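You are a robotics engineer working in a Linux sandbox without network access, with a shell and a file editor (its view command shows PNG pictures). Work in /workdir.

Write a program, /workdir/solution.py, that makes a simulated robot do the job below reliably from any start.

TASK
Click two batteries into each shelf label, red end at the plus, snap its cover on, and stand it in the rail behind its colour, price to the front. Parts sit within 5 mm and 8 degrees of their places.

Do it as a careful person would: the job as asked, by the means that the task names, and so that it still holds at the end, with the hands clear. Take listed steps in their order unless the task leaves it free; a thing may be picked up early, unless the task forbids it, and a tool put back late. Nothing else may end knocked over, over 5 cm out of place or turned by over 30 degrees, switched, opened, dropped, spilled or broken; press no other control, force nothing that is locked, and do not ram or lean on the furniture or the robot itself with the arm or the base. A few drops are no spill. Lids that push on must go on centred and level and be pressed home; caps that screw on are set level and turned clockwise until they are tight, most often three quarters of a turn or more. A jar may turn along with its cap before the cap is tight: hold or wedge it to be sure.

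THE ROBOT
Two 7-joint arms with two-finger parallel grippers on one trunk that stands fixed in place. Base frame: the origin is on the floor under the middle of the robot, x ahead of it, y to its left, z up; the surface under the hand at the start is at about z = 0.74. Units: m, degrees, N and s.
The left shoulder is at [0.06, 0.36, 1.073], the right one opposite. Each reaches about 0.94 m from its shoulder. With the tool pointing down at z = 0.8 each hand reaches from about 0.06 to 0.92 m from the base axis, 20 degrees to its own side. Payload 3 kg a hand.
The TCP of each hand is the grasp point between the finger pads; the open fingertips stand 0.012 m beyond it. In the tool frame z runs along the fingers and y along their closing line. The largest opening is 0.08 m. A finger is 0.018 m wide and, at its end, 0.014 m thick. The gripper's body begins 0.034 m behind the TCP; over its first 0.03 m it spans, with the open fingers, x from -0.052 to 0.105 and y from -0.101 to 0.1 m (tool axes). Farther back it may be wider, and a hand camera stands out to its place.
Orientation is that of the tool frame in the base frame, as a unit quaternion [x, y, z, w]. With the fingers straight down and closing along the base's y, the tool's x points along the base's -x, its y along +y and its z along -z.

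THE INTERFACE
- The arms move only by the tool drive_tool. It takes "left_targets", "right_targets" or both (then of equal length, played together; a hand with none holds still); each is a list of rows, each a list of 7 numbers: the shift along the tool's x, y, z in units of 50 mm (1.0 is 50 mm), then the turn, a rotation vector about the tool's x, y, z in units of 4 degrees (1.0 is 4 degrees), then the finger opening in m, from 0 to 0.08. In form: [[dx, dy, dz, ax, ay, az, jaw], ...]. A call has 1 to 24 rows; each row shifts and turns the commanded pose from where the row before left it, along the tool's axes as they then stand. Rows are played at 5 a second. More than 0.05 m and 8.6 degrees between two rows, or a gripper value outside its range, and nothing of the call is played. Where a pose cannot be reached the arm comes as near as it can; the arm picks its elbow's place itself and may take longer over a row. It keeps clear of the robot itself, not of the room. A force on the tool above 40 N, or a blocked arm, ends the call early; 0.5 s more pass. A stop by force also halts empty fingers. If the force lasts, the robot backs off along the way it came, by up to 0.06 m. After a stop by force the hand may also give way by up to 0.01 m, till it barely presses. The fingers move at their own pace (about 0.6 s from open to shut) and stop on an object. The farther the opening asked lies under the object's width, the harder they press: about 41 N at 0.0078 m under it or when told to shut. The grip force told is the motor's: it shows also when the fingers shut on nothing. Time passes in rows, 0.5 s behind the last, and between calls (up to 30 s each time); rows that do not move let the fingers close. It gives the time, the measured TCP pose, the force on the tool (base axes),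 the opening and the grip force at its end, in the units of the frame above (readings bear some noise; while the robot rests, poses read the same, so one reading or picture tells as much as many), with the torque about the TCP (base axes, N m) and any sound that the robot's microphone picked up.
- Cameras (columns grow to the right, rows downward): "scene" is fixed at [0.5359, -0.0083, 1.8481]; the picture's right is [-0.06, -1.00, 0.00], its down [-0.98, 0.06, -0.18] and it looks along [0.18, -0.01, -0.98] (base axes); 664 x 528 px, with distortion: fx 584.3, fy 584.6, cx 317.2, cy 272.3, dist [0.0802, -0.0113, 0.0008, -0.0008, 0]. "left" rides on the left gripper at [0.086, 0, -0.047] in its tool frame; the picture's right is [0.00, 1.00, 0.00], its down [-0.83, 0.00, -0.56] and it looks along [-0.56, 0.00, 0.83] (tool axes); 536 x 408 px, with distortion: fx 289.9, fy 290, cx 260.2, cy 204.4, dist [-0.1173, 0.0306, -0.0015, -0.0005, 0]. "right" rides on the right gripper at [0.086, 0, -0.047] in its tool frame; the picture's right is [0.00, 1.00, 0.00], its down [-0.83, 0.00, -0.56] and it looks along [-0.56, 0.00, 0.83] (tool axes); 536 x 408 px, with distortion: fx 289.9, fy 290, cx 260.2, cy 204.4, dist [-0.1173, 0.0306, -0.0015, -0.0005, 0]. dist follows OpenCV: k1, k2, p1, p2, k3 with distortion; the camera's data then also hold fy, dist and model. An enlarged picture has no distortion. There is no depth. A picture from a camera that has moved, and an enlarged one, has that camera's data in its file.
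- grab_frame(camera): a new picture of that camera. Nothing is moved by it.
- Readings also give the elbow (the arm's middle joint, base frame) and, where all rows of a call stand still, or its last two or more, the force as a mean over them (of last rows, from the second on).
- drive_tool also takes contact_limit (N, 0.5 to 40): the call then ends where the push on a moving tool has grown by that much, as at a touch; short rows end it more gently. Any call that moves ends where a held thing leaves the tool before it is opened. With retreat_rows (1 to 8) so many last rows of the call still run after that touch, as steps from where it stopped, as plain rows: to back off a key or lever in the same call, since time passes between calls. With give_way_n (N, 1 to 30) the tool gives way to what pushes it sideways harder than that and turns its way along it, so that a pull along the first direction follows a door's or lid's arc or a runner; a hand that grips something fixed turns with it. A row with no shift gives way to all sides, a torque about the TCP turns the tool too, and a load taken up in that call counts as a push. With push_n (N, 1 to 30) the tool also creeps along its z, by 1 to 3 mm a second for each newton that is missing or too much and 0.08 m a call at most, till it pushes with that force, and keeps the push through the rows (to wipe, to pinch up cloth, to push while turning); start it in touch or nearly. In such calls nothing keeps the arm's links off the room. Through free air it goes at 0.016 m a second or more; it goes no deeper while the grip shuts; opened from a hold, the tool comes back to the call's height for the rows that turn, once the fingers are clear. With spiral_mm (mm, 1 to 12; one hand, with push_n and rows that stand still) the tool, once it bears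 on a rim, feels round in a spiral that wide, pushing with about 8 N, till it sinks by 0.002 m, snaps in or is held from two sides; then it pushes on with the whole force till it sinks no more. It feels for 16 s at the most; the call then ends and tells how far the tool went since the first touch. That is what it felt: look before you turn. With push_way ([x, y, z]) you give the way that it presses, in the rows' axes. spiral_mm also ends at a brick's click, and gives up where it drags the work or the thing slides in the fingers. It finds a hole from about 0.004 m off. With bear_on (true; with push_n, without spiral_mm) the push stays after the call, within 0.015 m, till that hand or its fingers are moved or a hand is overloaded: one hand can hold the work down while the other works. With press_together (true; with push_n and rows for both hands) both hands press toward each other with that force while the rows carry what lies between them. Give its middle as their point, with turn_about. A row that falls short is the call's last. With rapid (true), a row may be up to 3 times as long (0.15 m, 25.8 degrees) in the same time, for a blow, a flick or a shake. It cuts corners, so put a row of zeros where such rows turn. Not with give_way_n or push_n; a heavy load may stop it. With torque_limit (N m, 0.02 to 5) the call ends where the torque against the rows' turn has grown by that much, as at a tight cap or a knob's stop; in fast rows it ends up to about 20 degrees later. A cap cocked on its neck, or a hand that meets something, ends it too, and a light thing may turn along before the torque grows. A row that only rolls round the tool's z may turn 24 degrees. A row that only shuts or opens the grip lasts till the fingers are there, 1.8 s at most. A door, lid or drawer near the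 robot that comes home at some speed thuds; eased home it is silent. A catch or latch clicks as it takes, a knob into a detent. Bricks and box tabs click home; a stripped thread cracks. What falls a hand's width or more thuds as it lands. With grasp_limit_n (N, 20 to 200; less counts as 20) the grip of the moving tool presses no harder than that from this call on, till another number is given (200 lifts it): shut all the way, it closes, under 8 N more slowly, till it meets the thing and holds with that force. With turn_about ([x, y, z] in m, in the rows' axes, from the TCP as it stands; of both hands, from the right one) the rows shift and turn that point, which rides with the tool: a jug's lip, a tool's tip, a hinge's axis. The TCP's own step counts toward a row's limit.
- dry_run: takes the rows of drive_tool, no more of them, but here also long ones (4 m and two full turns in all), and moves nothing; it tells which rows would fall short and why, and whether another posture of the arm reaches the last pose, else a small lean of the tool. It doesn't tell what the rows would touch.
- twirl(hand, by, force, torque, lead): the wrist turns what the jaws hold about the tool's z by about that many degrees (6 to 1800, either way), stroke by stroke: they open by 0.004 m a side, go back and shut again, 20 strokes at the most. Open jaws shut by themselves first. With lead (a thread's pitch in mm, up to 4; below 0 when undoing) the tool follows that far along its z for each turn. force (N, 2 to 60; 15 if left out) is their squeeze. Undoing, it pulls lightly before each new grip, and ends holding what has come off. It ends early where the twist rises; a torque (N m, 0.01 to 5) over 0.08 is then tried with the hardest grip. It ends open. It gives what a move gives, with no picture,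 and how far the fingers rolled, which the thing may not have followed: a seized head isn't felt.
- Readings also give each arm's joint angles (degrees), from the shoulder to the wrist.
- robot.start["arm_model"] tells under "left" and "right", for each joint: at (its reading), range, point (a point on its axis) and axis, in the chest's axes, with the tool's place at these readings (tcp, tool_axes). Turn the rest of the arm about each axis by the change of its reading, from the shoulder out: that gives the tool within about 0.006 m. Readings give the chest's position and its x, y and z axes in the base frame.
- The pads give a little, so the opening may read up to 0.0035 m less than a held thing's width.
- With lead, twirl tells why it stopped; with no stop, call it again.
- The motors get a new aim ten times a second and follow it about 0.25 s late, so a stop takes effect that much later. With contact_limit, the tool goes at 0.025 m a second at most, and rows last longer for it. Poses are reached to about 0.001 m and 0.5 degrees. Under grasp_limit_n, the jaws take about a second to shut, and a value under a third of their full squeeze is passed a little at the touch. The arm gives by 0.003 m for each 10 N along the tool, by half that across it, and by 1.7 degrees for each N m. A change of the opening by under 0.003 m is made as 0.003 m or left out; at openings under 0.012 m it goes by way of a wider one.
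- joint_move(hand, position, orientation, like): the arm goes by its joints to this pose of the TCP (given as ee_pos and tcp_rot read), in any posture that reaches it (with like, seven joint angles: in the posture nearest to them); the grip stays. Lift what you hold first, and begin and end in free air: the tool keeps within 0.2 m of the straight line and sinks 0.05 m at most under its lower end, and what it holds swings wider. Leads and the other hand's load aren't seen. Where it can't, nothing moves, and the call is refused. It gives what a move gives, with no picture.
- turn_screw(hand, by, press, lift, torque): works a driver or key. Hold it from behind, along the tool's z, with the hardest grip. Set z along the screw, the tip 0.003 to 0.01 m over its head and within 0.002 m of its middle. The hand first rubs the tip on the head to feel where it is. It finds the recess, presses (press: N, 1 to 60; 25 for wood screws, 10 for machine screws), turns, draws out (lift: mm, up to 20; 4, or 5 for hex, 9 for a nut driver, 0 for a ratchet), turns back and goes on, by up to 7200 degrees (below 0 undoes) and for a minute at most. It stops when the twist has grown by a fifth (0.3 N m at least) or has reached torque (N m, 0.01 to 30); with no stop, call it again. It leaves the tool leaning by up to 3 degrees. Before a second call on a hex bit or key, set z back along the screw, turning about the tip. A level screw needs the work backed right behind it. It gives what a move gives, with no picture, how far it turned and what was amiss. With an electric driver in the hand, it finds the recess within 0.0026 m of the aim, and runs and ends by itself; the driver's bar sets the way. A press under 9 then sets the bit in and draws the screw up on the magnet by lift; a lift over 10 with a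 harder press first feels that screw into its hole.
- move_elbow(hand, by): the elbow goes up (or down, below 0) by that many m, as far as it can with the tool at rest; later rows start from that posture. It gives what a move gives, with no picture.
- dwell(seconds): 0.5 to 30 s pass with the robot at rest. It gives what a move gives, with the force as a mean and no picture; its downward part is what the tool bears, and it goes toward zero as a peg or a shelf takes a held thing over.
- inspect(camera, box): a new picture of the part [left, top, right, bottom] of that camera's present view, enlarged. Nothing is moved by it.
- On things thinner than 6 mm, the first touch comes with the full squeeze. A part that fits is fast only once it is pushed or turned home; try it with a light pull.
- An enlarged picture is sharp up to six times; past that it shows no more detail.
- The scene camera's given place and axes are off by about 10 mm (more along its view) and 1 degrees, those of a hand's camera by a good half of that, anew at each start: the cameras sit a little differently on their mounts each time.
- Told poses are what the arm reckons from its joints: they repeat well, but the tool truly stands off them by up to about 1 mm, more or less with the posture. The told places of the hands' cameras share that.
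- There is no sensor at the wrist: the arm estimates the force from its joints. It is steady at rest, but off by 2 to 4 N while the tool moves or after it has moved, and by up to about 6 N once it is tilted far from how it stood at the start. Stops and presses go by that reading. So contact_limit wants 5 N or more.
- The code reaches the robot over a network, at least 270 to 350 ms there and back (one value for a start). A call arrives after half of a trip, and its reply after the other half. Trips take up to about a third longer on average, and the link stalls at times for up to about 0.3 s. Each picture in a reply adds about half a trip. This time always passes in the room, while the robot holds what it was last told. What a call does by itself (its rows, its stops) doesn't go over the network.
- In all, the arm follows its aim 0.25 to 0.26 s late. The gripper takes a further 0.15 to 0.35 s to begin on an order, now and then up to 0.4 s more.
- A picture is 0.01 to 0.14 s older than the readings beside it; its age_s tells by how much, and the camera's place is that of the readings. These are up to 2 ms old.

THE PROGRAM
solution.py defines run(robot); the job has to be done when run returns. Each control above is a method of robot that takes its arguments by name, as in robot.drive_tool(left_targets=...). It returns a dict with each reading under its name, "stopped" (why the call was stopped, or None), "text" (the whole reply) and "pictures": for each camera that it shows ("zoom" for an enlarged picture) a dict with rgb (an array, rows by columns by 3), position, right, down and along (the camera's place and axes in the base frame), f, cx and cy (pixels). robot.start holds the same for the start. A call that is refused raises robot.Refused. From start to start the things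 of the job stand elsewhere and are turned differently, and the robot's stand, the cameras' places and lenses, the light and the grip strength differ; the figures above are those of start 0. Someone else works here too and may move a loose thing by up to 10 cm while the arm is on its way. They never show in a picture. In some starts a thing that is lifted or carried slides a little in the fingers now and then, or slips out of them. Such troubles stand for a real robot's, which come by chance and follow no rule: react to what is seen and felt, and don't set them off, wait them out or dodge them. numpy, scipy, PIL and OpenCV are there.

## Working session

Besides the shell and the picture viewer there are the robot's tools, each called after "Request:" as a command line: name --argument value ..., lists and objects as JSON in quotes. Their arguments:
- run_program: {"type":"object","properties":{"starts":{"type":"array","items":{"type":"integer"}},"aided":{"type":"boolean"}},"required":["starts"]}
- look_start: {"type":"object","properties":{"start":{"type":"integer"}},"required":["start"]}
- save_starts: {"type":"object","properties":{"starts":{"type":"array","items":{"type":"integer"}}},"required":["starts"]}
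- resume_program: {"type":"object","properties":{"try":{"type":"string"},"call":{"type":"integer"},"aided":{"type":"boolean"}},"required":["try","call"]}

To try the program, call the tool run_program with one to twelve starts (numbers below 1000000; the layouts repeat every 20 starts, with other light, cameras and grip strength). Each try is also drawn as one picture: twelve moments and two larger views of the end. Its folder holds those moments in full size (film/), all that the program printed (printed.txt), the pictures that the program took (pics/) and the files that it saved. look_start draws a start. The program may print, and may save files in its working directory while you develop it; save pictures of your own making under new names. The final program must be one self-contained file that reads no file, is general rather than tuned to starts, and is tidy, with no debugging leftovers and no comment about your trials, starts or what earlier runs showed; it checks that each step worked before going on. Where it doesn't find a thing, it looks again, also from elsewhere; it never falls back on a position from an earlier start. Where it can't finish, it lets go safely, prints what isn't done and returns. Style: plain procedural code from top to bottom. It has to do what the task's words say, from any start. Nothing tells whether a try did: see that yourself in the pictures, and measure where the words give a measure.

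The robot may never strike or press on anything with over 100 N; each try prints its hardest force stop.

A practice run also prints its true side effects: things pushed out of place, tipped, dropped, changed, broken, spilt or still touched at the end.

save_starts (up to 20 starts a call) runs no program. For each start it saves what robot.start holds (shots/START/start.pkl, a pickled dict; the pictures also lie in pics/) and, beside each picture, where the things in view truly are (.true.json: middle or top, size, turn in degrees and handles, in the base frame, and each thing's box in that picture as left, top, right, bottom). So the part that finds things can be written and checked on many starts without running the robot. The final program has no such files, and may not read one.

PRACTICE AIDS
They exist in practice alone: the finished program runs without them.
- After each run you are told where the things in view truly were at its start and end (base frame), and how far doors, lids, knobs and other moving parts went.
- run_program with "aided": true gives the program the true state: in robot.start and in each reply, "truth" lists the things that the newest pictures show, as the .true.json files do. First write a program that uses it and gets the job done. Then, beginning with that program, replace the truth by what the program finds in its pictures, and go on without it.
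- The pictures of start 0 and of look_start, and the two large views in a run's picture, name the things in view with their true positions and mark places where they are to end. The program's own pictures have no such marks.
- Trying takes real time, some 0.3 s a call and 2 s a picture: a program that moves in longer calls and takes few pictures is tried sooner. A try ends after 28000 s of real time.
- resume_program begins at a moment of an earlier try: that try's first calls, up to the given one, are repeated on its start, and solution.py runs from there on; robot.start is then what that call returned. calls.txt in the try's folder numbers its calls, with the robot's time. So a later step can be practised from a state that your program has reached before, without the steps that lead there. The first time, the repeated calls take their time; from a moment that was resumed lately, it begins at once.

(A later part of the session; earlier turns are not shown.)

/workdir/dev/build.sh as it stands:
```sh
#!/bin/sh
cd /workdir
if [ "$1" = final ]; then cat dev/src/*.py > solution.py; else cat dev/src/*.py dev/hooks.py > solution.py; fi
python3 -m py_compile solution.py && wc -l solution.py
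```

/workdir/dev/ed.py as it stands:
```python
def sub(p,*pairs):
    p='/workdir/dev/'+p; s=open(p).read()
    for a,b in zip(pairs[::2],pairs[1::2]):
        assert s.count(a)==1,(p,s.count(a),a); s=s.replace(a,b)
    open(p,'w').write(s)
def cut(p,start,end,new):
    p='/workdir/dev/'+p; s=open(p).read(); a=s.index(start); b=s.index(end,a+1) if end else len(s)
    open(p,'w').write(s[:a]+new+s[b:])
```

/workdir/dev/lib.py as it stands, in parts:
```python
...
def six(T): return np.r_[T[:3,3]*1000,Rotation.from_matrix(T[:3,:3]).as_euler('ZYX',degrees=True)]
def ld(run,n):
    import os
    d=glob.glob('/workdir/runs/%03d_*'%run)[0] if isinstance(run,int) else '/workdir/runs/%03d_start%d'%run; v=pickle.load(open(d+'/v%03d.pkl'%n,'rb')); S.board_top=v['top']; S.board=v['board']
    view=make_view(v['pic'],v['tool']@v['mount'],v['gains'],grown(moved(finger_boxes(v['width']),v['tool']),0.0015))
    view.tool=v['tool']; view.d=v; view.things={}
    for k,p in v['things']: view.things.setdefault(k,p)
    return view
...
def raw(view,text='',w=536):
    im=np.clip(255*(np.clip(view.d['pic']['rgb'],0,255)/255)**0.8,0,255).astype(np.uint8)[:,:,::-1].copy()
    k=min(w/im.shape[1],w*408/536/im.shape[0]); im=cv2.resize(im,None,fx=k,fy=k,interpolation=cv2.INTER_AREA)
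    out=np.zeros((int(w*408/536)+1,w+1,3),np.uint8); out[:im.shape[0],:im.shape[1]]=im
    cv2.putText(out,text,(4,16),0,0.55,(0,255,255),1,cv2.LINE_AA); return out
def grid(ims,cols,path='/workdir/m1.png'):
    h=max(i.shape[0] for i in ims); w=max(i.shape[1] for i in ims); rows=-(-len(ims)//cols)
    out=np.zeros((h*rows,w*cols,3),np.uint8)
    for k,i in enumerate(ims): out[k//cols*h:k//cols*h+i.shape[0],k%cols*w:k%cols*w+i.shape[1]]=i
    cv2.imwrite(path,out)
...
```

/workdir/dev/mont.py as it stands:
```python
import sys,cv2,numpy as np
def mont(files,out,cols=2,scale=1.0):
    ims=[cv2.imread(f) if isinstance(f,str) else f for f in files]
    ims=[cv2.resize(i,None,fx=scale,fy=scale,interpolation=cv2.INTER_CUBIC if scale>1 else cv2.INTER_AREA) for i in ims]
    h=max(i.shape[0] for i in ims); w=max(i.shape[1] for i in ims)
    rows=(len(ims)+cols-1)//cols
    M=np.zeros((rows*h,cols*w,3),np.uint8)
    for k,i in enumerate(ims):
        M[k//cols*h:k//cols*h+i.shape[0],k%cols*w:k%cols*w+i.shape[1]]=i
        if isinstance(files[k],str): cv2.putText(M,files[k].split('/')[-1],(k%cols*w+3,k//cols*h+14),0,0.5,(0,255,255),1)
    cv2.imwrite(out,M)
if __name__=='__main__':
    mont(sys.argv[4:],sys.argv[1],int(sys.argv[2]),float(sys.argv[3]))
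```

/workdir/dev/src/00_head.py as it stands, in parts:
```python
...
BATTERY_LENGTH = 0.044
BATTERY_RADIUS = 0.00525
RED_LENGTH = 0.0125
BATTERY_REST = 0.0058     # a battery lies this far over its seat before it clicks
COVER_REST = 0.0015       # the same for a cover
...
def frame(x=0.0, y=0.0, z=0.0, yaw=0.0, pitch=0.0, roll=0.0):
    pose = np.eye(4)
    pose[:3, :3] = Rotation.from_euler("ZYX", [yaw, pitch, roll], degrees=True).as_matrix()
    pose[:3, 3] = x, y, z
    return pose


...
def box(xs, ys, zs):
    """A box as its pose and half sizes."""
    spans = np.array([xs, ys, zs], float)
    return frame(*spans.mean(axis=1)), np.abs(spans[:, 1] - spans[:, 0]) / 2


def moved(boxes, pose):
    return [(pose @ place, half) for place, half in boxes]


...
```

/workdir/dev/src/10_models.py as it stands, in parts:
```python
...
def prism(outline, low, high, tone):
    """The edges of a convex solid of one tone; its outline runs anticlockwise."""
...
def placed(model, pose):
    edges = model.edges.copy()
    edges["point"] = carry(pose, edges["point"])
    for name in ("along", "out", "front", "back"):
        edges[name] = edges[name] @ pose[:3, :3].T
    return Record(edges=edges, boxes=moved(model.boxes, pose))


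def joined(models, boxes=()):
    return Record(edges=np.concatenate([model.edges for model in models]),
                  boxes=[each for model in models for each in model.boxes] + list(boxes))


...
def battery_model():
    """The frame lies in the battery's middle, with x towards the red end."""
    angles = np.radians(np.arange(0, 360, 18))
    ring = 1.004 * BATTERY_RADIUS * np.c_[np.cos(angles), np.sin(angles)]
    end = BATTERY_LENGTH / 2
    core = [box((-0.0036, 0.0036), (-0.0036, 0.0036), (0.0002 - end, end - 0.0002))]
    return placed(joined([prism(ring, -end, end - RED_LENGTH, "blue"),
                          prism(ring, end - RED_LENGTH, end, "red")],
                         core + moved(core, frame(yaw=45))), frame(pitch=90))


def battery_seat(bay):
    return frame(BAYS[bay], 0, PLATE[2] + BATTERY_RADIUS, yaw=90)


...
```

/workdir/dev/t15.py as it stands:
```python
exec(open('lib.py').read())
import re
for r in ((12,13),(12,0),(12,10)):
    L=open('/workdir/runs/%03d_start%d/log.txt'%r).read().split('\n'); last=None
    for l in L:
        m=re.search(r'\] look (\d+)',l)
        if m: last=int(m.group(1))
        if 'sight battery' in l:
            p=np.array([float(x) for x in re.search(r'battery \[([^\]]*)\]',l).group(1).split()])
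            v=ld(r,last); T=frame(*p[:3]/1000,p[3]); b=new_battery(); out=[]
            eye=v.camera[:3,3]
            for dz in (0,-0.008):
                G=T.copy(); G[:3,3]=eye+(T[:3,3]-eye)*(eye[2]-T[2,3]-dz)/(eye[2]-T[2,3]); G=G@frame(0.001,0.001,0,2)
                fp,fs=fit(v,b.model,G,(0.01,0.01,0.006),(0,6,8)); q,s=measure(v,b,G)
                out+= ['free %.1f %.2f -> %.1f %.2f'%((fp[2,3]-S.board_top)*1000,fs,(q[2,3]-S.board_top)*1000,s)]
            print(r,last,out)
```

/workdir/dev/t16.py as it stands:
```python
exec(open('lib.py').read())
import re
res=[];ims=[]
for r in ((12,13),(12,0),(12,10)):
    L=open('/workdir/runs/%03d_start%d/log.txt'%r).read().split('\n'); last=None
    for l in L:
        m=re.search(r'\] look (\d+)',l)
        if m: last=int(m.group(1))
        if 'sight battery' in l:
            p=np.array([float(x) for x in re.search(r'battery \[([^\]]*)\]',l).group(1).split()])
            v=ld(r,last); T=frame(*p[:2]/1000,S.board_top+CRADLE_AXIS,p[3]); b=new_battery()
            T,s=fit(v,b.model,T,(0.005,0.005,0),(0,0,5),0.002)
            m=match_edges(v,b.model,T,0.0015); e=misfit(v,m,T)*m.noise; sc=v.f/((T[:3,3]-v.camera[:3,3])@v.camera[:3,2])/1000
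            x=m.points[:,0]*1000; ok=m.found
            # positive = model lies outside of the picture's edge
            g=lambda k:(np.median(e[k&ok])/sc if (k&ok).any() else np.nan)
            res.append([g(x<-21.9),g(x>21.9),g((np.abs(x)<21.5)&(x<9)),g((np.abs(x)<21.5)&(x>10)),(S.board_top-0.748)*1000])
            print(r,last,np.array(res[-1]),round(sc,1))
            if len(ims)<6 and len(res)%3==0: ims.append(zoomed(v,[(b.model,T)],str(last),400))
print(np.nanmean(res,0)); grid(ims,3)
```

View /workdir/m1.png

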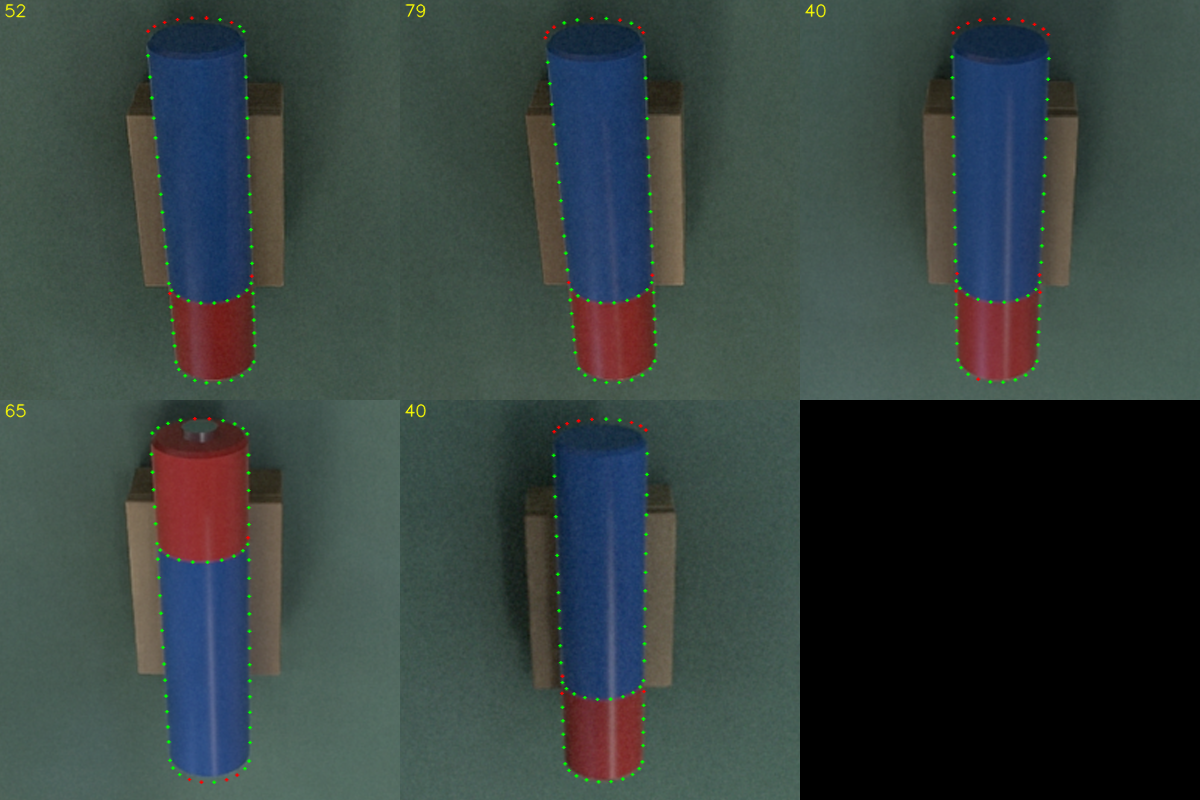

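```bash
cd /workdir/dev; python3 - <<'EOF'
exec(open('/workdir/dev/ed.py').read())
cut('src/10_models.py','    ring = 1.004','\n\ndef battery_seat','''    ring = 0.985 * BATTERY_RADIUS * np.c_[np.cos(angles), np.sin(angles)]
    end = BATTERY_LENGTH / 2 - 0.0005     # the ends are chamfered
    core = [box((-0.0035, 0.0035), (-0.0035, 0.0035), (0.0002 - end, end - 0.0002))]
    return placed(joined([prism(ring, -end, RED_FROM, "blue"), prism(ring, RED_FROM, end, "red")],
                         core + moved(core, frame(yaw=45))), frame(pitch=90))
''')
sub('src/00_head.py','RED_LENGTH = 0.0125\n','RED_FROM = 0.0092         # from the middle of a battery to its red end\n')
EOF
sed -i 's/21\.9/21.4/g; s/<21\.5/<21.2/g' t16.py; python3 t16.py | tail -6; python3 t15.py
```

```text
(12, 0) 65 [ 0.01  0.01  0.01 -0.   -0.28] 5.5
(12, 10) 19 [-0.   -0.07  0.02  0.02  0.68] 5.6
(12, 10) 23 [-0.14 -0.02  0.02  0.01  0.68] 5.6
(12, 10) 40 [-0.11 -0.01 -0.01  0.    0.68] 5.2
(12, 10) 44 [ 0.04 -0.05  0.02 -0.03  0.68] 5.6
[-0.03  0.02  0.01 -0.01  0.04]
(12, 13) 19 ['free 13.2 0.94 -> 13.2 0.94', 'free 12.9 0.94 -> 13.2 0.94']
(12, 13) 23 ['free 13.6 0.97 -> 13.2 0.97', 'free 13.4 0.97 -> 13.2 0.97']
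(12, 13) 52 ['free 14.1 0.97 -> 13.2 0.97', 'free 13.8 0.97 -> 13.2 0.97']
(12, 13) 58 ['free 14.1 0.98 -> 13.2 0.98', 'free 13.9 0.98 -> 13.2 0.98']
(12, 13) 62 ['free 13.6 0.92 -> 13.2 0.92', 'free 13.3 0.92 -> 13.2 0.92']
(12, 13) 79 ['free 14.0 0.97 -> 13.2 0.97', 'free 13.7 0.97 -> 13.2 0.97']
(12, 0) 19 ['free 13.0 0.94 -> 13.2 0.94', 'free 12.6 0.94 -> 13.2 0.94']
(12, 0) 23 ['free 14.0 0.97 -> 13.2 0.97', 'free 13.7 0.97 -> 13.2 0.97']
(12, 0) 40 ['free 13.4 0.95 -> 13.2 0.95', 'free 13.1 0.95 -> 13.2 0.95']
(12, 0) 44 ['free 13.5 0.94 -> 13.2 0.94', 'free 13.2 0.94 -> 13.2 0.94']
(12, 0) 61 ['free 13.5 0.98 -> 13.2 0.97', 'free 13.1 0.97 -> 13.2 0.97']
(12, 0) 65 ['free 13.3 0.92 -> 13.2 0.92', 'free 13.0 0.92 -> 13.2 0.92']
(12, 10) 19 ['free 13.4 0.94 -> 13.2 0.94', 'free 13.1 0.94 -> 13.2 0.94']
(12, 10) 23 ['free 14.0 0.94 -> 13.2 0.94', 'free 13.7 0.94 -> 13.2 0.94']
(12, 10) 40 ['free 14.0 0.97 -> 13.2 0.97', 'free 13.6 0.97 -> 13.2 0.97']
(12, 10) 44 ['free 13.3 0.94 -> 13.2 0.94', 'free 13.0 0.94 -> 13.2 0.94']
```

```bash
cd /workdir/dev; sh build.sh
```

```text
1322 solution.py
```

Request:
run_program --starts '[8,10]' --aided true

```text
start 8: the program ran to its end; ended at 984 s after 490 calls; force stops 0; side effects: none; picture: runs/018_start8/film.png
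truly, at the start (base frame, m): shelf label middle [0.487, -0.182, 0.755], turned -87.0 degrees; shelf label middle [0.505, 0.046, 0.755], turned -20.0 degrees; shelf label middle [0.486, -0.1, 0.755], turned 90.0 degrees; battery middle [0.613, 0.26, 0.761], turned -90.0 degrees; battery middle [0.613, 0.16, 0.761], turned 90.0 degrees; battery cover middle [0.605, -0.351, 0.755], turned -13.0 degrees; battery middle [0.533, 0.26, 0.761], turned 90.0 degrees; battery middle [0.533, 0.16, 0.761], turned -90.0 degrees; battery cover middle [0.523, -0.511, 0.755], turned 32.0 degrees; battery middle [0.453, 0.26, 0.761], turned -90.0 degrees; battery middle [0.453, 0.16, 0.761], turned 90.0 degrees; battery cover middle [0.443, -0.36, 0.755], turned -90.0 degrees; label rail middle [0.628, -0.1, 0.761], turned -90.0 degrees; green kit board middle [0.533, -0.1, 0.749], turned -90.0 degrees; shelf label leaflet middle [0.856, -0.01, 0.873], turned -81.0 degrees
truly, at the end (base frame, m): shelf label middle [0.464, -0.1, 0.755], turned 179.0 degrees; shelf label middle [0.633, -0.1, 0.798], turned 90.0 degrees; shelf label middle [0.633, -0.195, 0.798], turned 90.0 degrees; battery middle [0.464, -0.098, 0.761], turned 180.0 degrees; battery middle [0.464, -0.119, 0.761], turned -178.0 degrees; battery cover middle [0.641, -0.195, 0.806], turned -90.0 degrees; battery cover middle [0.523, -0.511, 0.755], turned 32.0 degrees; battery cover middle [0.641, -0.1, 0.806], turned -90.0 degrees; green kit board middle [0.533, -0.1, 0.749], turned -90.0 degrees; security tag middle [0.448, -0.79, 0.75], turned -110.0 degrees
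Looking again: the yellow label is not where it was.
solution.py:1309: UserWarning: Gimbal lock detected. Setting third angle to zero since it is not possible to uniquely determine all angles.
  _wrap('check_standing', lambda r, l: _log('  stands', _vs(l), 'rel', _six(inv(standing_pose(l)) @ _D.fit), _fits[-1:]))
Looking again: a part is not in sight.
solution.py:1286: UserWarning: Gimbal lock detected. Setting third angle to zero since it is not possible to uniquely determine all angles.
  if after: after(r, *a, **k)
Looking again: no hand can take the cover.
Looking again: a part is not in sight.
Looking again: a part is not in sight.
Looking again: the cover is not where it was.
Looking again: a part is not in sight.
Looking again: a part is not in sight.
Looking again: no hand can take the cover.
Looking again: a part is not in sight.
Looking again: a part is not in sight.
Looking again: the cover is not where it was.
Not done: the pink label has 2 batteries and no cover, and does not stand in the rail.
calls 490 looks 108 time 983.7 cpu 121

start 10: the program ran to its end; ended at 824 s after 440 calls; force stops 0; side effects: none; picture: runs/018_start10/film.png
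truly, at the start (base frame, m): shelf label middle [0.586, -0.21, 0.755], turned 90.0 degrees; shelf label middle [0.575, -0.015, 0.755], turned -79.0 degrees; shelf label middle [0.586, -0.1, 0.755], turned 90.0 degrees; battery middle [0.713, 0.26, 0.761], turned -90.0 degrees; battery middle [0.713, 0.16, 0.761], turned 90.0 degrees; battery cover middle [0.723, -0.36, 0.755], turned -90.0 degrees; battery middle [0.633, 0.26, 0.761], turned 90.0 degrees; battery middle [0.633, 0.16, 0.761], turned -90.0 degrees; battery cover middle [0.62, -0.4, 0.755], turned 178.0 degrees; battery middle [0.553, 0.26, 0.761], turned -90.0 degrees; battery middle [0.553, 0.16, 0.761], turned 90.0 degrees; battery cover middle [0.543, -0.36, 0.755], turned -90.0 degrees; green kit board middle [0.633, -0.1, 0.749], turned -90.0 degrees; label rail middle [0.728, -0.1, 0.761], turned -90.0 degrees; shelf label leaflet middle [0.959, -0.177, 0.873], turned -89.0 degrees
truly, at the end (base frame, m): shelf label middle [0.482, -0.059, 0.755], turned 178.0 degrees; shelf label middle [0.733, -0.099, 0.798], turned 90.0 degrees; shelf label middle [0.733, -0.195, 0.798], turned 90.0 degrees; battery middle [0.482, -0.056, 0.761], turned 177.0 degrees; battery middle [0.481, -0.077, 0.761], turned 178.0 degrees; battery cover middle [0.741, -0.195, 0.806], turned -90.0 degrees; battery middle [0.738, -0.195, 0.795], turned 90.0 degrees; battery middle [0.739, -0.195, 0.816], turned 90.0 degrees; battery cover middle [0.482, -0.067, 0.763], turned 178.0 degrees; battery middle [0.739, -0.099, 0.795], turned 90.0 degrees; battery middle [0.74, -0.099, 0.816], turned 90.0 degrees; battery cover middle [0.741, -0.099, 0.805], turned -90.0 degrees; green kit board middle [0.633, -0.1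, 0.749], turned -90.0 degrees; label rail middle [0.728, -0.1, 0.761], turned -90.0 degrees
solution.py:1309: UserWarning: Gimbal lock detected. Setting third angle to zero since it is not possible to uniquely determine all angles.
  _wrap('check_standing', lambda r, l: _log('  stands', _vs(l), 'rel', _six(inv(standing_pose(l)) @ _D.fit), _fits[-1:]))
Looking again: the pink tag is not where it was.
Looking again: the pink label is not in the right hand as it should be.
Looking again: the pink label is not in the right hand as it should be.
Looking again: the pink label is not in the right hand as it should be.
Looking again: the pink label is not in the right hand as it should be.
Looking again: the pink label is not in the right hand as it should be.
Looking again: the pink label is not in the right hand as it should be.
Looking again: the pink label is not in the right hand as it should be.
Looking again: the pink label is not in the right hand as it should be.
Looking again: the pink label is not in the right hand as it should be.
Looking again: the pink label is not in the right hand as it should be.
Looking again: the pink label is not in the right hand as it should be.
Not done: the pink label has 2 batteries and its cover, and does not stand in the rail.
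calls 440 looks 75 time 824.0 cpu 65
```

```bash
cd /workdir; cat > dev/lg.sh <<'EOF'
#!/bin/sh
# lg.sh run from to : compact log between call numbers
awk -v a=${2:-0} -v b=${3:-99999} '/^\[[0-9]+ /{n=substr($1,2)+0} n>=a && n<=b' /workdir/runs/$1/log.txt | grep -v "inspect\|press z\|feel short -\?0\.\|  way \|closed" | sed 's/  */ /g; s/\[ /[/g; s/ \]/]/g; s/ q \[.*//' | cut -c1-${W:-170}
EOF
chmod +x dev/lg.sh; dev/lg.sh 018_start8 0 400 | grep -v "look\|^ [a-z]* [a-z]* \[\|^ battery\|^ cover" | head -120
```

```text
[0 0s] == survey 
[13 20s] scene 15
[25 59s] calibrated right [85. -4.9 -53.5 90. 1. -34.2] level 748.4 [0.94, 0.69, 0.53, 0.97, 0.52, 0.98, 0.41, 1.0, 0.59, 0.98, 0.52, 1.0, 0.58, 0.86, 0.52]
[25 59s] scene 14
[27 76s] * joint_move [] None []
[33 86s] !! SETBACK the yellow label is not where it was [0.68, 0.62, 0.98, 0.51, 0.98, 0.52]
[33 86s] == recover 
[34 90s] == survey 
[43 104s] scene 15
[45 119s] * joint_move [] None []
[57 142s] calibrated left [81.6 -5. -44.4 90.6 0.3 -34.7] level 748.8 [0.94, 0.69, 0.53, 0.98, 0.52, 0.96, 0.53, 1.0, 0.54, 1.0, 0.56, 0.99, 0.53, 0.99, 0.63]
[57 142s] scene board [[360.0, 700.0], [-525.0, 330.0]] 
[59 155s] sight yellow label [427.9 38.2 748.6 -111.5 -0. 0.] err [0.9 -0.8 1.1] trueyaw -22.0 tilt 0 [0.92, 0.87]
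[68 172s] load yellow label change [0.4 -0.1 -0.9 -0. -0.1 0.] [492.9 63.3 803.6 60. 0.1 0.2] err [0.9 -0.7 1.1] trueyaw 150.0 tilt 0 [0.99] w 0.0581
[74 181s] == add_battery yellow label
[76 187s] sight battery [453.9 159.4 761.8 89.9 -0. -0.] err [0.9 -0.6 0.8] trueyaw 90.0 tilt 11 [0.88, 0.88]
[84 200s] load battery change [-0.4 -0. 0.4 0. 0.1 0.] [492.3 13.5 822.5 149.7 -0.2 0.] err [1.3 -0.5 0.5] trueyaw 149.0 tilt 12 [0.86] w 0.0094
[84 200s] sight yellow label [478.4 43.3 748.6 60.2 -0. 0.] err [1.4 -0.7 1.1] trueyaw 150.0 tilt 0 [0.92, 0.9]
[92 214s] * drive_tool ['left_targets'] None ['heard: snap']
[95 217s] sight yellow label [478.2 43.8 748.6 59.8 -0. 0.] err [2.2 -1.2 1.1] trueyaw 150.0 tilt 0 [0.83, 0.84]
[95 217s] == add_battery yellow label
[97 221s] sight battery [534. 259.9 761.8 90. -0. -0.] err [1. -0.1 0.8] trueyaw 90.0 tilt 11 [0.88, 0.88]
[105 234s] load battery change [-0.7 -0. 0.1 0. 0.2 0.] [501.8 32.7 822.8 149.7 -0.2 12.3] err [1.8 -0.3 0.8] trueyaw 150.0 tilt 24 [0.83] w 0.0094
[105 234s] sight yellow label [478. 44.1 748.6 59.5 0. 0.] err [2. -0.9 1.1] trueyaw 150.0 tilt 0 [0.86, 0.92]
[113 249s] * drive_tool ['left_targets'] None ['heard: snap']
[116 252s] sight yellow label [477.3 43.9 748.6 60. 0. 0.] err [1.3 -1.1 1.1] trueyaw 150.0 tilt 0 [0.81, 0.88]
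[116 252s] == add_cover yellow label
[119 259s] sight cover [443.6 -359.2 748.6 0.1 0. -0.] err [0.6 0.8 0.6] trueyaw -90.0 tilt 0 [0.97, 0.97]
[127 274s] load cover change [0.4 -0.2 -0. 0.1 0.6 -0.1] [486.3 58.7 814.2 59.7 0.6 0.4] err [-0.6 0.8 1.2] trueyaw -30.0 tilt 0 [0.91] w 0.0587
[127 274s] sight yellow label [475.8 45.4 748.6 60.6 0. 0.] err [-0.2 0.4 1.1] trueyaw 150.0 tilt 0 [0.95, 0.92]
[137 291s] * drive_tool ['right_targets'] None ['heard: snap']
[140 294s] sight yellow label [477.7 42. 748.6 60. -0. 0.] err [-0.3 1. 1.1] trueyaw 150.0 tilt 0 [0.96, 0.96]
[140 294s] == turn_upright yellow label
[142 300s] * joint_move [] None []
[144 305s] sight yellow label [478.8 40.3 748.6 60.1 -0. -0.] err [0.8 -0.7 1.1] trueyaw 150.0 tilt 0 [0.96, 0.96]
[150 315s] pass left -> right
[153 324s] take [471.2 40.7 870.4 89.9 55.2 -0.2] err [-0.8 0.9 0.7] trueyaw 180.0 tilt 55 [0.86, 0.86, 0.86]
[162 344s] * joint_move [] None []
[162 344s] == stand_in_rail yellow label
[166 352s] load yellow label change [-0.3 -0.3 -0. -0.2 0. 0.2] [623.7 -99.8 826. -121.7 89.6 -121.5] err [0.2 0.2 -0.] trueyaw 90.0 tilt 90 [0.85] w 0.059
[166 352s] sight yellow tag [602.3 -98.9 761.1 -0. -0. 0.] err [0.3 1.1 1.1] trueyaw -90.0 tilt 0 [1.0, 1.0]
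[172 361s] == check_standing yellow label
[174 363s] sight yellow tag [602.3 -98.6 761.1 -0. -0. 0.] err [0.3 1.4 1.1] trueyaw -90.0 tilt 0 [1.0, 1.0]
[174 363s] stands [624.3 -98.9 798.6 -0. 90. 0.] err [-1.2 1.1 0.6] trueyaw 90.0 tilt 93 rel [-0.5 -0.5 1.7 0.1 3.6 0.2] [0.81]
[176 366s] sight teal label [486.2 -99.2 748.6 -0. 0. 0.] err [0.2 0.8 1.1] trueyaw 90.0 tilt 0 [0.99, 0.99]
[184 380s] load teal label change [-0.8 -0.3 -0.7 0. 0.5 -0.] [480.6 -31.5 805.2 89.8 0.3 0.] err [0.6 0.6 0.7] trueyaw 180.0 tilt 0 [0.99] w 0.058
[190 389s] == add_battery teal label
[192 395s] * joint_move [] None []
[194 399s] sight battery [453.9 260.4 761.8 -90.1 0. 0.] err [0.9 0.4 0.8] trueyaw -90.0 tilt 11 [0.97, 0.97]
[202 413s] load battery change [0.2 0. 0.3 -0. 0.1 0.] [455.9 -75.6 823.9 -179.8 -0.2 0.1] err [0.9 -0.6 0.9] trueyaw -180.0 tilt 12 [0.89] w 0.0094
[202 413s] sight teal label [480.7 -58.9 748.6 90.1 0. -0.] err [0.7 -0.9 1.1] trueyaw -180.0 tilt 0 [0.97, 0.98]
[210 427s] * drive_tool ['left_targets'] None ['heard: snap']
[213 430s] sight teal label [481. -58.1 748.6 90.4 -0. 0.] err [1. -0.1 1.1] trueyaw -180.0 tilt 0 [0.99, 0.99]
[213 430s] == add_battery teal label
[215 435s] sight battery [533.8 160.8 761.8 -90. 0. 0.] err [0.8 0.8 0.8] trueyaw -90.0 tilt 11 [0.97, 0.97]
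[223 450s] load battery change [-0.4 0. -0.1 0. -0.3 -0.] [455.2 -55.4 822.4 -179.6 -0.6 12.2] err [1.2 -0.4 0.4] trueyaw -180.0 tilt 23 [0.89] w 0.0094
[223 450s] sight teal label [481.4 -58.4 748.6 90.5 0. 0.] err [1.4 -0.4 1.1] trueyaw -180.0 tilt 0 [0.98, 0.97]
[231 464s] * drive_tool ['left_targets'] None ['heard: snap']
[234 467s] sight teal label [481. -57.6 748.6 90.3 0. 0.] err [1. -0.6 1.1] trueyaw -180.0 tilt 0 [0.98, 0.97]
[234 467s] == add_cover teal label
[238 478s] sight cover [605.1 -350. 748.6 76.7 0. 0.] err [0.1 1. 0.6] trueyaw -13.0 tilt 0 [0.43, 0.97, 0.97, 0.62, 0.49]
[240 483s] sight cover [605.5 -350. 748.6 76.5 0. 0.] err [0.5 1. 0.6] trueyaw -13.0 tilt 0 [1.0, 1.0]
[248 497s] load cover change [-1. -0.2 -0.2 0.2 1.4 -0.1] [481.1 -39.9 813.3 89.9 1.3 -0.] err [0.1 1.2 1.3] trueyaw 0.0 tilt 0 [0.88] w 0.0587
[248 497s] sight teal label [480.2 -56. 748.6 90.4 -0. 0.] err [0.2 1. 1.1] trueyaw -180.0 tilt 0 [0.95, 0.93]
[258 514s] * drive_tool ['right_targets'] None ['heard: snap']
[261 518s] sight teal label [478.4 -56. 748.6 90.4 0. 0.] err [-0.6 1. 1.1] trueyaw -179.0 tilt 0 [0.97, 0.99]
[261 518s] == turn_upright teal label
[263 523s] * joint_move [] None []
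[265 527s] sight teal label [479.7 -57.5 748.6 90.7 0. -0.] err [0.7 -0.5 1.1] trueyaw -179.0 tilt 0 [0.81, 0.81]
[271 536s] pass left -> right
[274 544s] take [470.9 -58.4 869.7 90.5 55.7 0.2] err [-0.1 0.8 0.9] trueyaw -180.0 tilt 56 [0.86, 0.86, 0.86]
[283 566s] * joint_move [] None []
[283 566s] == stand_in_rail teal label
[287 575s] load teal label change [-0.2 -0.3 0.6 -0.1 0.3 0.2] [623.3 -193.4 825.5 -170.2 89.6 -170.2] err [0.8 0.6 0.4] trueyaw 90.0 tilt 90 [0.79, 0.79, 0.79, 0.79] w 0
[287 575s] sight teal tag [602.2 -193.6 761.1 0.1 0. -0.] err [0.1 1.4 1.1] trueyaw -90.0 tilt 0 [1.0, 1.0]
[293 585s] == check_standing teal label
[295 586s] sight teal tag [602.2 -193.8 761.1 0. -0. 0.] err [0.1 1.2 1.1] trueyaw -90.0 tilt 0 [1.0, 1.0]
[295 586s] stands [624.2 -193.6 798.6 0.1 90. 0.] err [-1.3 1.4 0.6] trueyaw 90.0 tilt 93 rel [-0.3 -0.7 2. 0.2 3.7 -0.4] [0.81]
[298 595s] sight pink label [487.5 -181.9 748.6 -176.4 0. 0.] err [0.5 0.1 1.1] trueyaw -87.0 tilt 0 [0.99, 0.99]
[306 610s] load pink label change [0.3 -0.3 -0.3 -0. 0.1 0.] [479.4 -153.1 803.9 89.8 0.2 -0.] err [0.4 1. 1.4] trueyaw 180.0 tilt 0 [0.99] w 0.058
[312 619s] == add_battery pink label
[314 625s] * joint_move [] None []
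[316 629s] sight battery [613.9 159.7 761.8 90. -0. 0.] err [0.9 -0.3 0.8] trueyaw 90.0 tilt 11 [0.53, 0.86, 0.86, 0.53, 0.53]
[324 645s] load battery change [-0.2 -0.1 0.4 -0. 0.4 0.] [506.5 -196.8 822.5 -179.9 -0.6 0.2] err [1.5 -0.8 0.5] trueyaw 180.0 tilt 12 [0.86] w 0.0094
[324 645s] sight pink label [480.7 -179.3 748.6 89.7 -0. 0.] err [0.7 -1.3 1.1] trueyaw 180.0 tilt 0 [0.99, 0.98]
[332 659s] * drive_tool ['left_targets'] None ['heard: snap']
[335 662s] sight pink label [480.8 -178.6 748.6 87.5 -0. 0.] err [0.8 -0.6 1.1] trueyaw 177.0 tilt 0 [0.93, 0.93]
[335 662s] == add_battery pink label
[337 668s] sight battery [614.1 260.4 761.8 -90. -0. 0.] err [1.1 0.4 0.8] trueyaw -90.0 tilt 11 [0.97, 0.97]
[345 684s] load battery change [0.4 0. 0.2 -0. 0.1 -0.] [456. -175. 823. 177.6 -0.1 12.2] err [1. -0. 1.] trueyaw 177.0 tilt 24 [0.89] w 0.0094
[345 684s] sight pink label [480.6 -178.8 748.6 87.5 0. -0.] err [0.6 -0.8 1.1] trueyaw 177.0 tilt 0 [0.85, 0.87]
[353 699s] * drive_tool ['left_targets'] None ['heard: snap']
[356 702s] sight pink label [480.8 -178.5 748.6 87.6 0. 0.] err [0.8 -0.5 1.1] trueyaw 177.0 tilt 0 [0.93, 0.93]
[356 702s] == add_cover pink label
[356 702s] !! SETBACK a part is not in sight [0.93, 0.93]
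[356 702s] == recover 
[358 710s] == survey 
[367 724s] scene board [[365.0, 700.0], [-525.0, 325.0]] 
[367 724s] == add_cover pink label
[367 724s] !! SETBACK no hand can take the cover [0.83, 0.8, 0.83, 0.83, 0.86, 0.89]
[367 724s] == recover 
[369 733s] * joint_move [] None []
[369 733s] == survey 
[378 748s] scene board [[365.0, 700.0], [-525.0, 325.0]] 
[378 748s] == add_cover pink label
[378 748s] !! SETBACK a part is not in sight [0.88, 0.88, 0.89, 0.89, 0.89, 0.91]
[378 748s] == recover 
[380 756s] * joint_move [] None []
[380 756s] == survey 
[389 769s] scene board [[365.0, 700.0], [-525.0, 325.0]] 
[389 769s] == add_cover pink label
[389 769s] !! SETBACK a part is not in sight [0.91, 0.91, 0.87, 0.9, 0.88, 0.91]
[389 769s] == recover 
[391 777s] * joint_move [] None []
[391 777s] == survey 
[400 792s] scene board [[365.0, 700.0], [-525.0, 325.0]] 
[400 792s] == add_cover pink label
```

View /workdir/runs/018_start8/film.png

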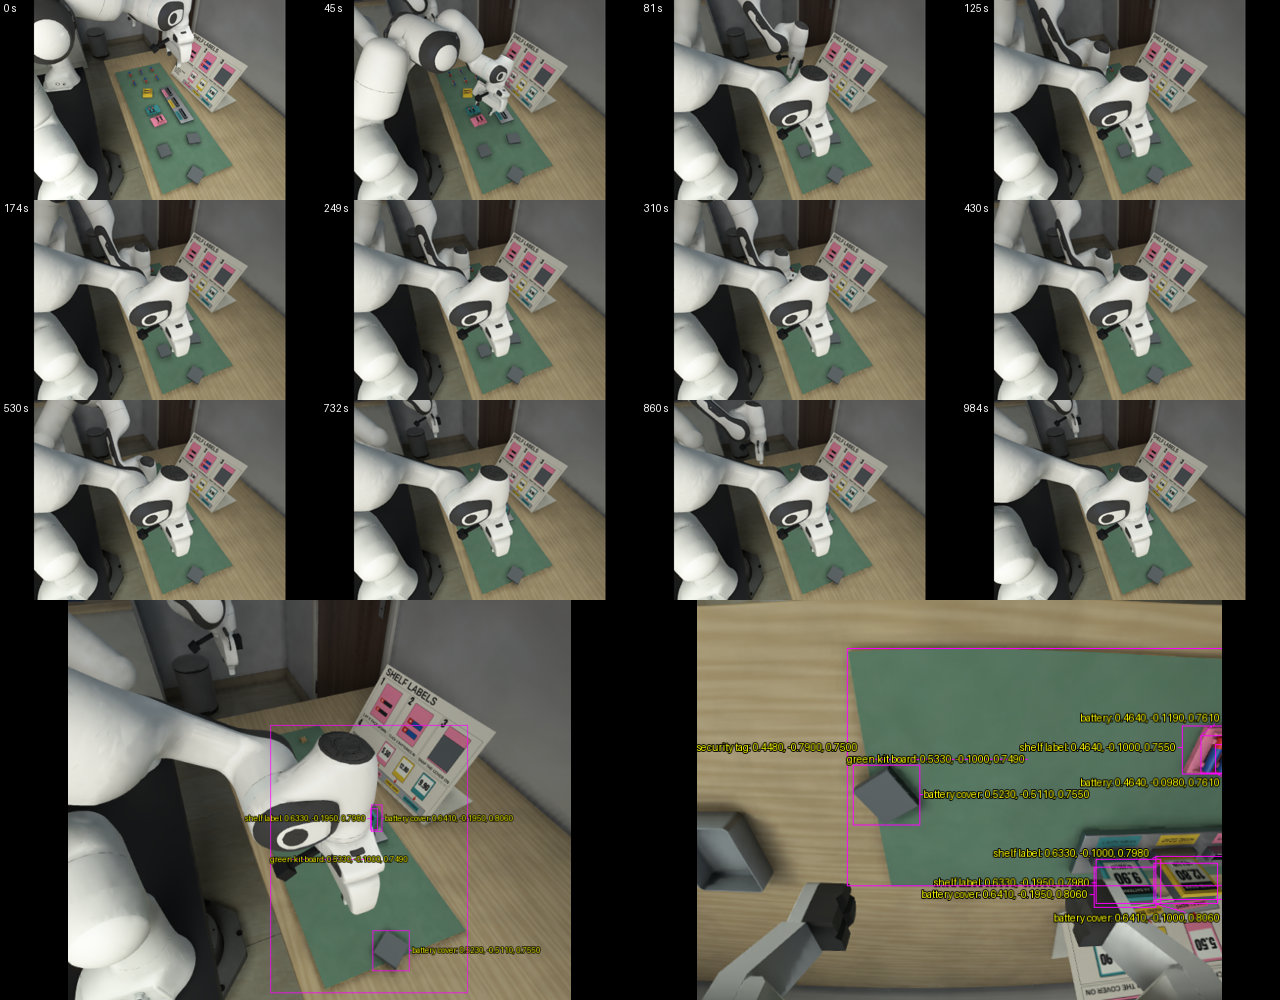

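```bash
cd /workdir; dev/lg.sh 018_start8 356 425 | grep "cover\|look" | cut -c1-100 | head -50; echo; dev/lg.sh 018_start10 0 500 | grep -n "SETBACK\|calibrated\|pass\|take\|stands\|tag \[.*err\|load.*label\|feel" | head -40; dev/lg.sh 018_start10 0 500 | grep -B6 -A8 -m1 "pink tag is not"
```

```text
[356 702s] look 64 left
[356 702s] == add_cover pink label
[356 702s] == recover 
[360 712s] look 65 left
[362 715s] look 66 left
[365 722s] look 67 right
[367 724s] look 68 right
 cover [692.4 -190. 748.6 -88.9]
[367 724s] == add_cover pink label
[367 724s] !! SETBACK no hand can take the cover [0.83, 0.8, 0.83, 0.83, 0.86, 0.89]
[367 724s] == recover 
[371 736s] look 69 left
[373 739s] look 70 left
[376 745s] look 71 right
[378 748s] look 72 right
[378 748s] == add_cover pink label
[378 748s] == recover 
[382 758s] look 73 left
[384 760s] look 74 left
[387 766s] look 75 right
[389 769s] look 76 right
[389 769s] == add_cover pink label
[389 769s] == recover 
[393 779s] look 77 left
[395 782s] look 78 left
[398 789s] look 79 right
[400 792s] look 80 right
 cover [692.7 -189. 748.6 -88.6]
[400 792s] == add_cover pink label
[403 805s] look 81 right
[403 805s] !! SETBACK the cover is not where it was [0.0, 0.0, 0.0, 0.0, 0.0, 0.0]
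[403 805s] == recover 
[408 816s] look 82 left
[410 819s] look 83 left
[413 825s] look 84 right
[415 828s] look 85 right
[415 828s] == add_cover pink label
[415 828s] == recover 
[419 838s] look 86 left
[421 841s] look 87 left
[424 847s] look 88 right

13:[25 53s] calibrated right [83.7 -2. -45.3 90. -0.1 -34.6] level 747.4 [0.97, 0.68, 0.66, 0.97, 0.49, 0.96, 0.52, 1.0, 0.59, 0.99, 0.52, 1.0, 0.54, 0.99, 0.48]
22:[39 94s] calibrated left [85.2 -1.6 -54. 89.9 1.6 -33.8] level 748.8 [0.97, 0.68, 0.65, 0.94, 0.49, 0.93, 0.54, 0.96, 0.51, 0.93, 0.46, 0.91, 0.47, 0.94, 0.47]
42:[49 128s] load yellow label change [0.6 -0.3 -1. 0.2 -0.1 -0.2] [579.6 -9.2 804.5 89.9 0.2 0.1] err [-0.4 -0.2 2.] trueyaw 180.0 tilt 0 [0.86] w 0.0583
74:[132 268s] pass left -> right
76:[135 276s] take [571.3 14.6 866.7 90.7 55.5 0.3] err [0.3 -0.2 -1.1] trueyaw -179.0 tilt 55 [0.86, 0.86, 0.86]
81:[148 311s] load yellow label change [-0.8 -0.1 -0.2 0. 0. 0.] [723.7 -99.7 826.1 -58.6 89.9 -58.9] err [0.2 0.3 0.1] trueyaw 90.0 tilt 90 [0.76, 0.77, 0.77, 0.77] w 0.059
82:[148 311s] sight yellow tag [701.8 -99.4 760.6 -0.2 0. -0.] err [-0.2 0.5 0.6] trueyaw -90.0 tilt 0 [1.0, 1.0]
85:[156 322s] sight yellow tag [701.8 -99.8 760.6 -0. 0. -0.] err [-0.2 0.2 0.6] trueyaw -90.0 tilt 0 [1.0, 1.0]
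86:[156 322s] stands [723.8 -99.5 798.1 -0.2 90. 0.] err [-1.7 -0.5 0.1] trueyaw 90.0 tilt 93 rel [0.3 0.7 2.4 0. 4. -0.1] [0.87]
90:[166 339s] load teal label change [0.3 0.1 0.1 0.1 0.3 -0.] [579.7 -80.4 803.3 89.3 0.4 0.3] err [-0.2 -0.3 -0.2] trueyaw 179.0 tilt 0 [0.99] w 0.0583
122:[249 485s] pass left -> right
124:[252 493s] take [571. -106.8 867. 90.2 55.5 0.5] err [0.1 0.4 0.3] trueyaw 180.0 tilt 55 [0.74, 0.74, 0.74]
129:[265 520s] load teal label change [-1. -0. 0.6 0.1 0.2 -0.1] [723.8 -195.5 825.1 128.4 89.4 129.] err [0.3 0.4 -1.] trueyaw 89.0 tilt 90 [0.77, 0.77, 0.77, 0.77] w 0.059
130:[265 520s] sight teal tag [701.5 -194.9 760.6 0. -0. 0.] err [-0.5 0.1 0.6] trueyaw -90.0 tilt 0 [1.0, 1.0]
133:[273 532s] sight teal tag [701.2 -194.5 760.6 -0.2 -0. -0.] err [-0.4 0.4 0.6] trueyaw -90.0 tilt 0 [1.0, 1.0]
134:[273 532s] stands [723.5 -194.9 798.1 0. 90. 0.] err [-2. 0.1 0.1] trueyaw 90.0 tilt 93 rel [0. 0.2 2.4 0.1 3.7 0.] [0.88]
138:[283 548s] load pink label change [-0.7 0. -0.1 -0. 0.2 0.] [580.6 -40.2 802.9 89.6 0. 0.1] err [0.6 -0.1 -0.6] trueyaw 180.0 tilt 0 [1.0] w 0.0583
171:[372 703s] pass left -> right
173:[375 711s] take [482. -63.4 866.3 89.2 54.7 -1.2] err [-0.1 0.8 -0.4] trueyaw -180.0 tilt 55 [0.86, 0.86, 0.86]
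178:[388 740s] load pink label change [0.3 -0.1 -0.1 -0.1 -0. 0.2] [634. -213.2 826.5 -59.5 89.6 -59.5] err [0.5 -0.2 -0.5] trueyaw 90.0 tilt 90 [0.88] w 0.059
179:[388 740s] !! SETBACK the pink tag is not where it was [0.0, 0.0]
181:[389 742s] pass right -> left
183:[392 752s] !! SETBACK the pink label is not in the right hand as it should be [0.0, 0.0, 0.48, 0.47, 0.48]
185:[393 754s] pass right -> left
187:[396 758s] !! SETBACK the pink label is not in the right hand as it should be [0.48, 0.47, 0.48, 0.49, 0.46, 0.48]
189:[397 760s] pass right -> left
191:[400 763s] !! SETBACK the pink label is not in the right hand as it should be [0.49, 0.46, 0.48, 0.46, 0.47, 0.47]
193:[401 765s] pass right -> left
195:[404 768s] !! SETBACK the pink label is not in the right hand as it should be [0.46, 0.47, 0.47, 0.47, 0.47, 0.48]
197:[405 771s] pass right -> left
199:[408 774s] !! SETBACK the pink label is not in the right hand as it should be [0.47, 0.47, 0.48, 0.47, 0.46, 0.46]
201:[409 776s] pass right -> left
203:[412 779s] !! SETBACK the pink label is not in the right hand as it should be [0.47, 0.46, 0.46, 0.48, 0.47, 0.45]
205:[413 782s] pass right -> left
207:[416 785s] !! SETBACK the pink label is not in the right hand as it should be [0.48, 0.47, 0.45, 0.46, 0.46, 0.45]
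209:[417 787s] pass right -> left
211:[420 790s] !! SETBACK the pink label is not in the right hand as it should be [0.46, 0.46, 0.45, 0.48, 0.46, 0.47]
213:[421 793s] pass right -> left
215:[424 796s] !! SETBACK the pink label is not in the right hand as it should be [0.48, 0.46, 0.47, 0.45, 0.46, 0.46]
217:[425 799s] pass right -> left
[375 711s] take [482. -63.4 866.3 89.2 54.7 -1.2] err [-0.1 0.8 -0.4] trueyaw -180.0 tilt 55 [0.86, 0.86, 0.86]
[384 732s] * joint_move [] None []
[384 732s] == stand_in_rail pink label
[386 737s] look 62 right
[388 740s] look 63 right
[388 740s] load pink label change [0.3 -0.1 -0.1 -0.1 -0. 0.2] [634. -213.2 826.5 -59.5 89.6 -59.5] err [0.5 -0.2 -0.5] trueyaw 90.0 tilt 90 [0.88] w 0.059
[388 740s] !! SETBACK the pink tag is not where it was [0.0, 0.0]
[388 740s] == recover 
[389 742s] pass right -> left
[392 752s] look 64 left
[392 752s] !! SETBACK the pink label is not in the right hand as it should be [0.0, 0.0, 0.48, 0.47, 0.48]
[392 752s] == recover 
[393 754s] pass right -> left
[396 758s] look 65 left
[396 758s] !! SETBACK the pink label is not in the right hand as it should be [0.48, 0.47, 0.48, 0.49, 0.46, 0.48]
```

```bash
cd /workdir/dev; python3 - <<'EOF'
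exec(open('lib.py').read())
a=[raw(ld((18,8),n),'8:%d'%n,440) for n in (67,68,72)]+[raw(ld((18,10),n),'10:%d'%n,440) for n in (62,63,64)]
grid(a,3)
v=ld((18,10),63); print([(k,six(p)) for k,p in v.d['things'] if 'tag' in k])
EOF
```

```text
[('pink tag', array([ 611.82, -213.39,  760.62,    0.01,    0.  ,   -0.  ])), ('yellow tag', array([ 698.4 , -101.56,  760.62,    0.73,    0.  ,   -0.  ])), ('teal tag', array([ 701.23, -194.55,  760.62,   -0.2 ,   -0.  ,   -0.  ]))]
```

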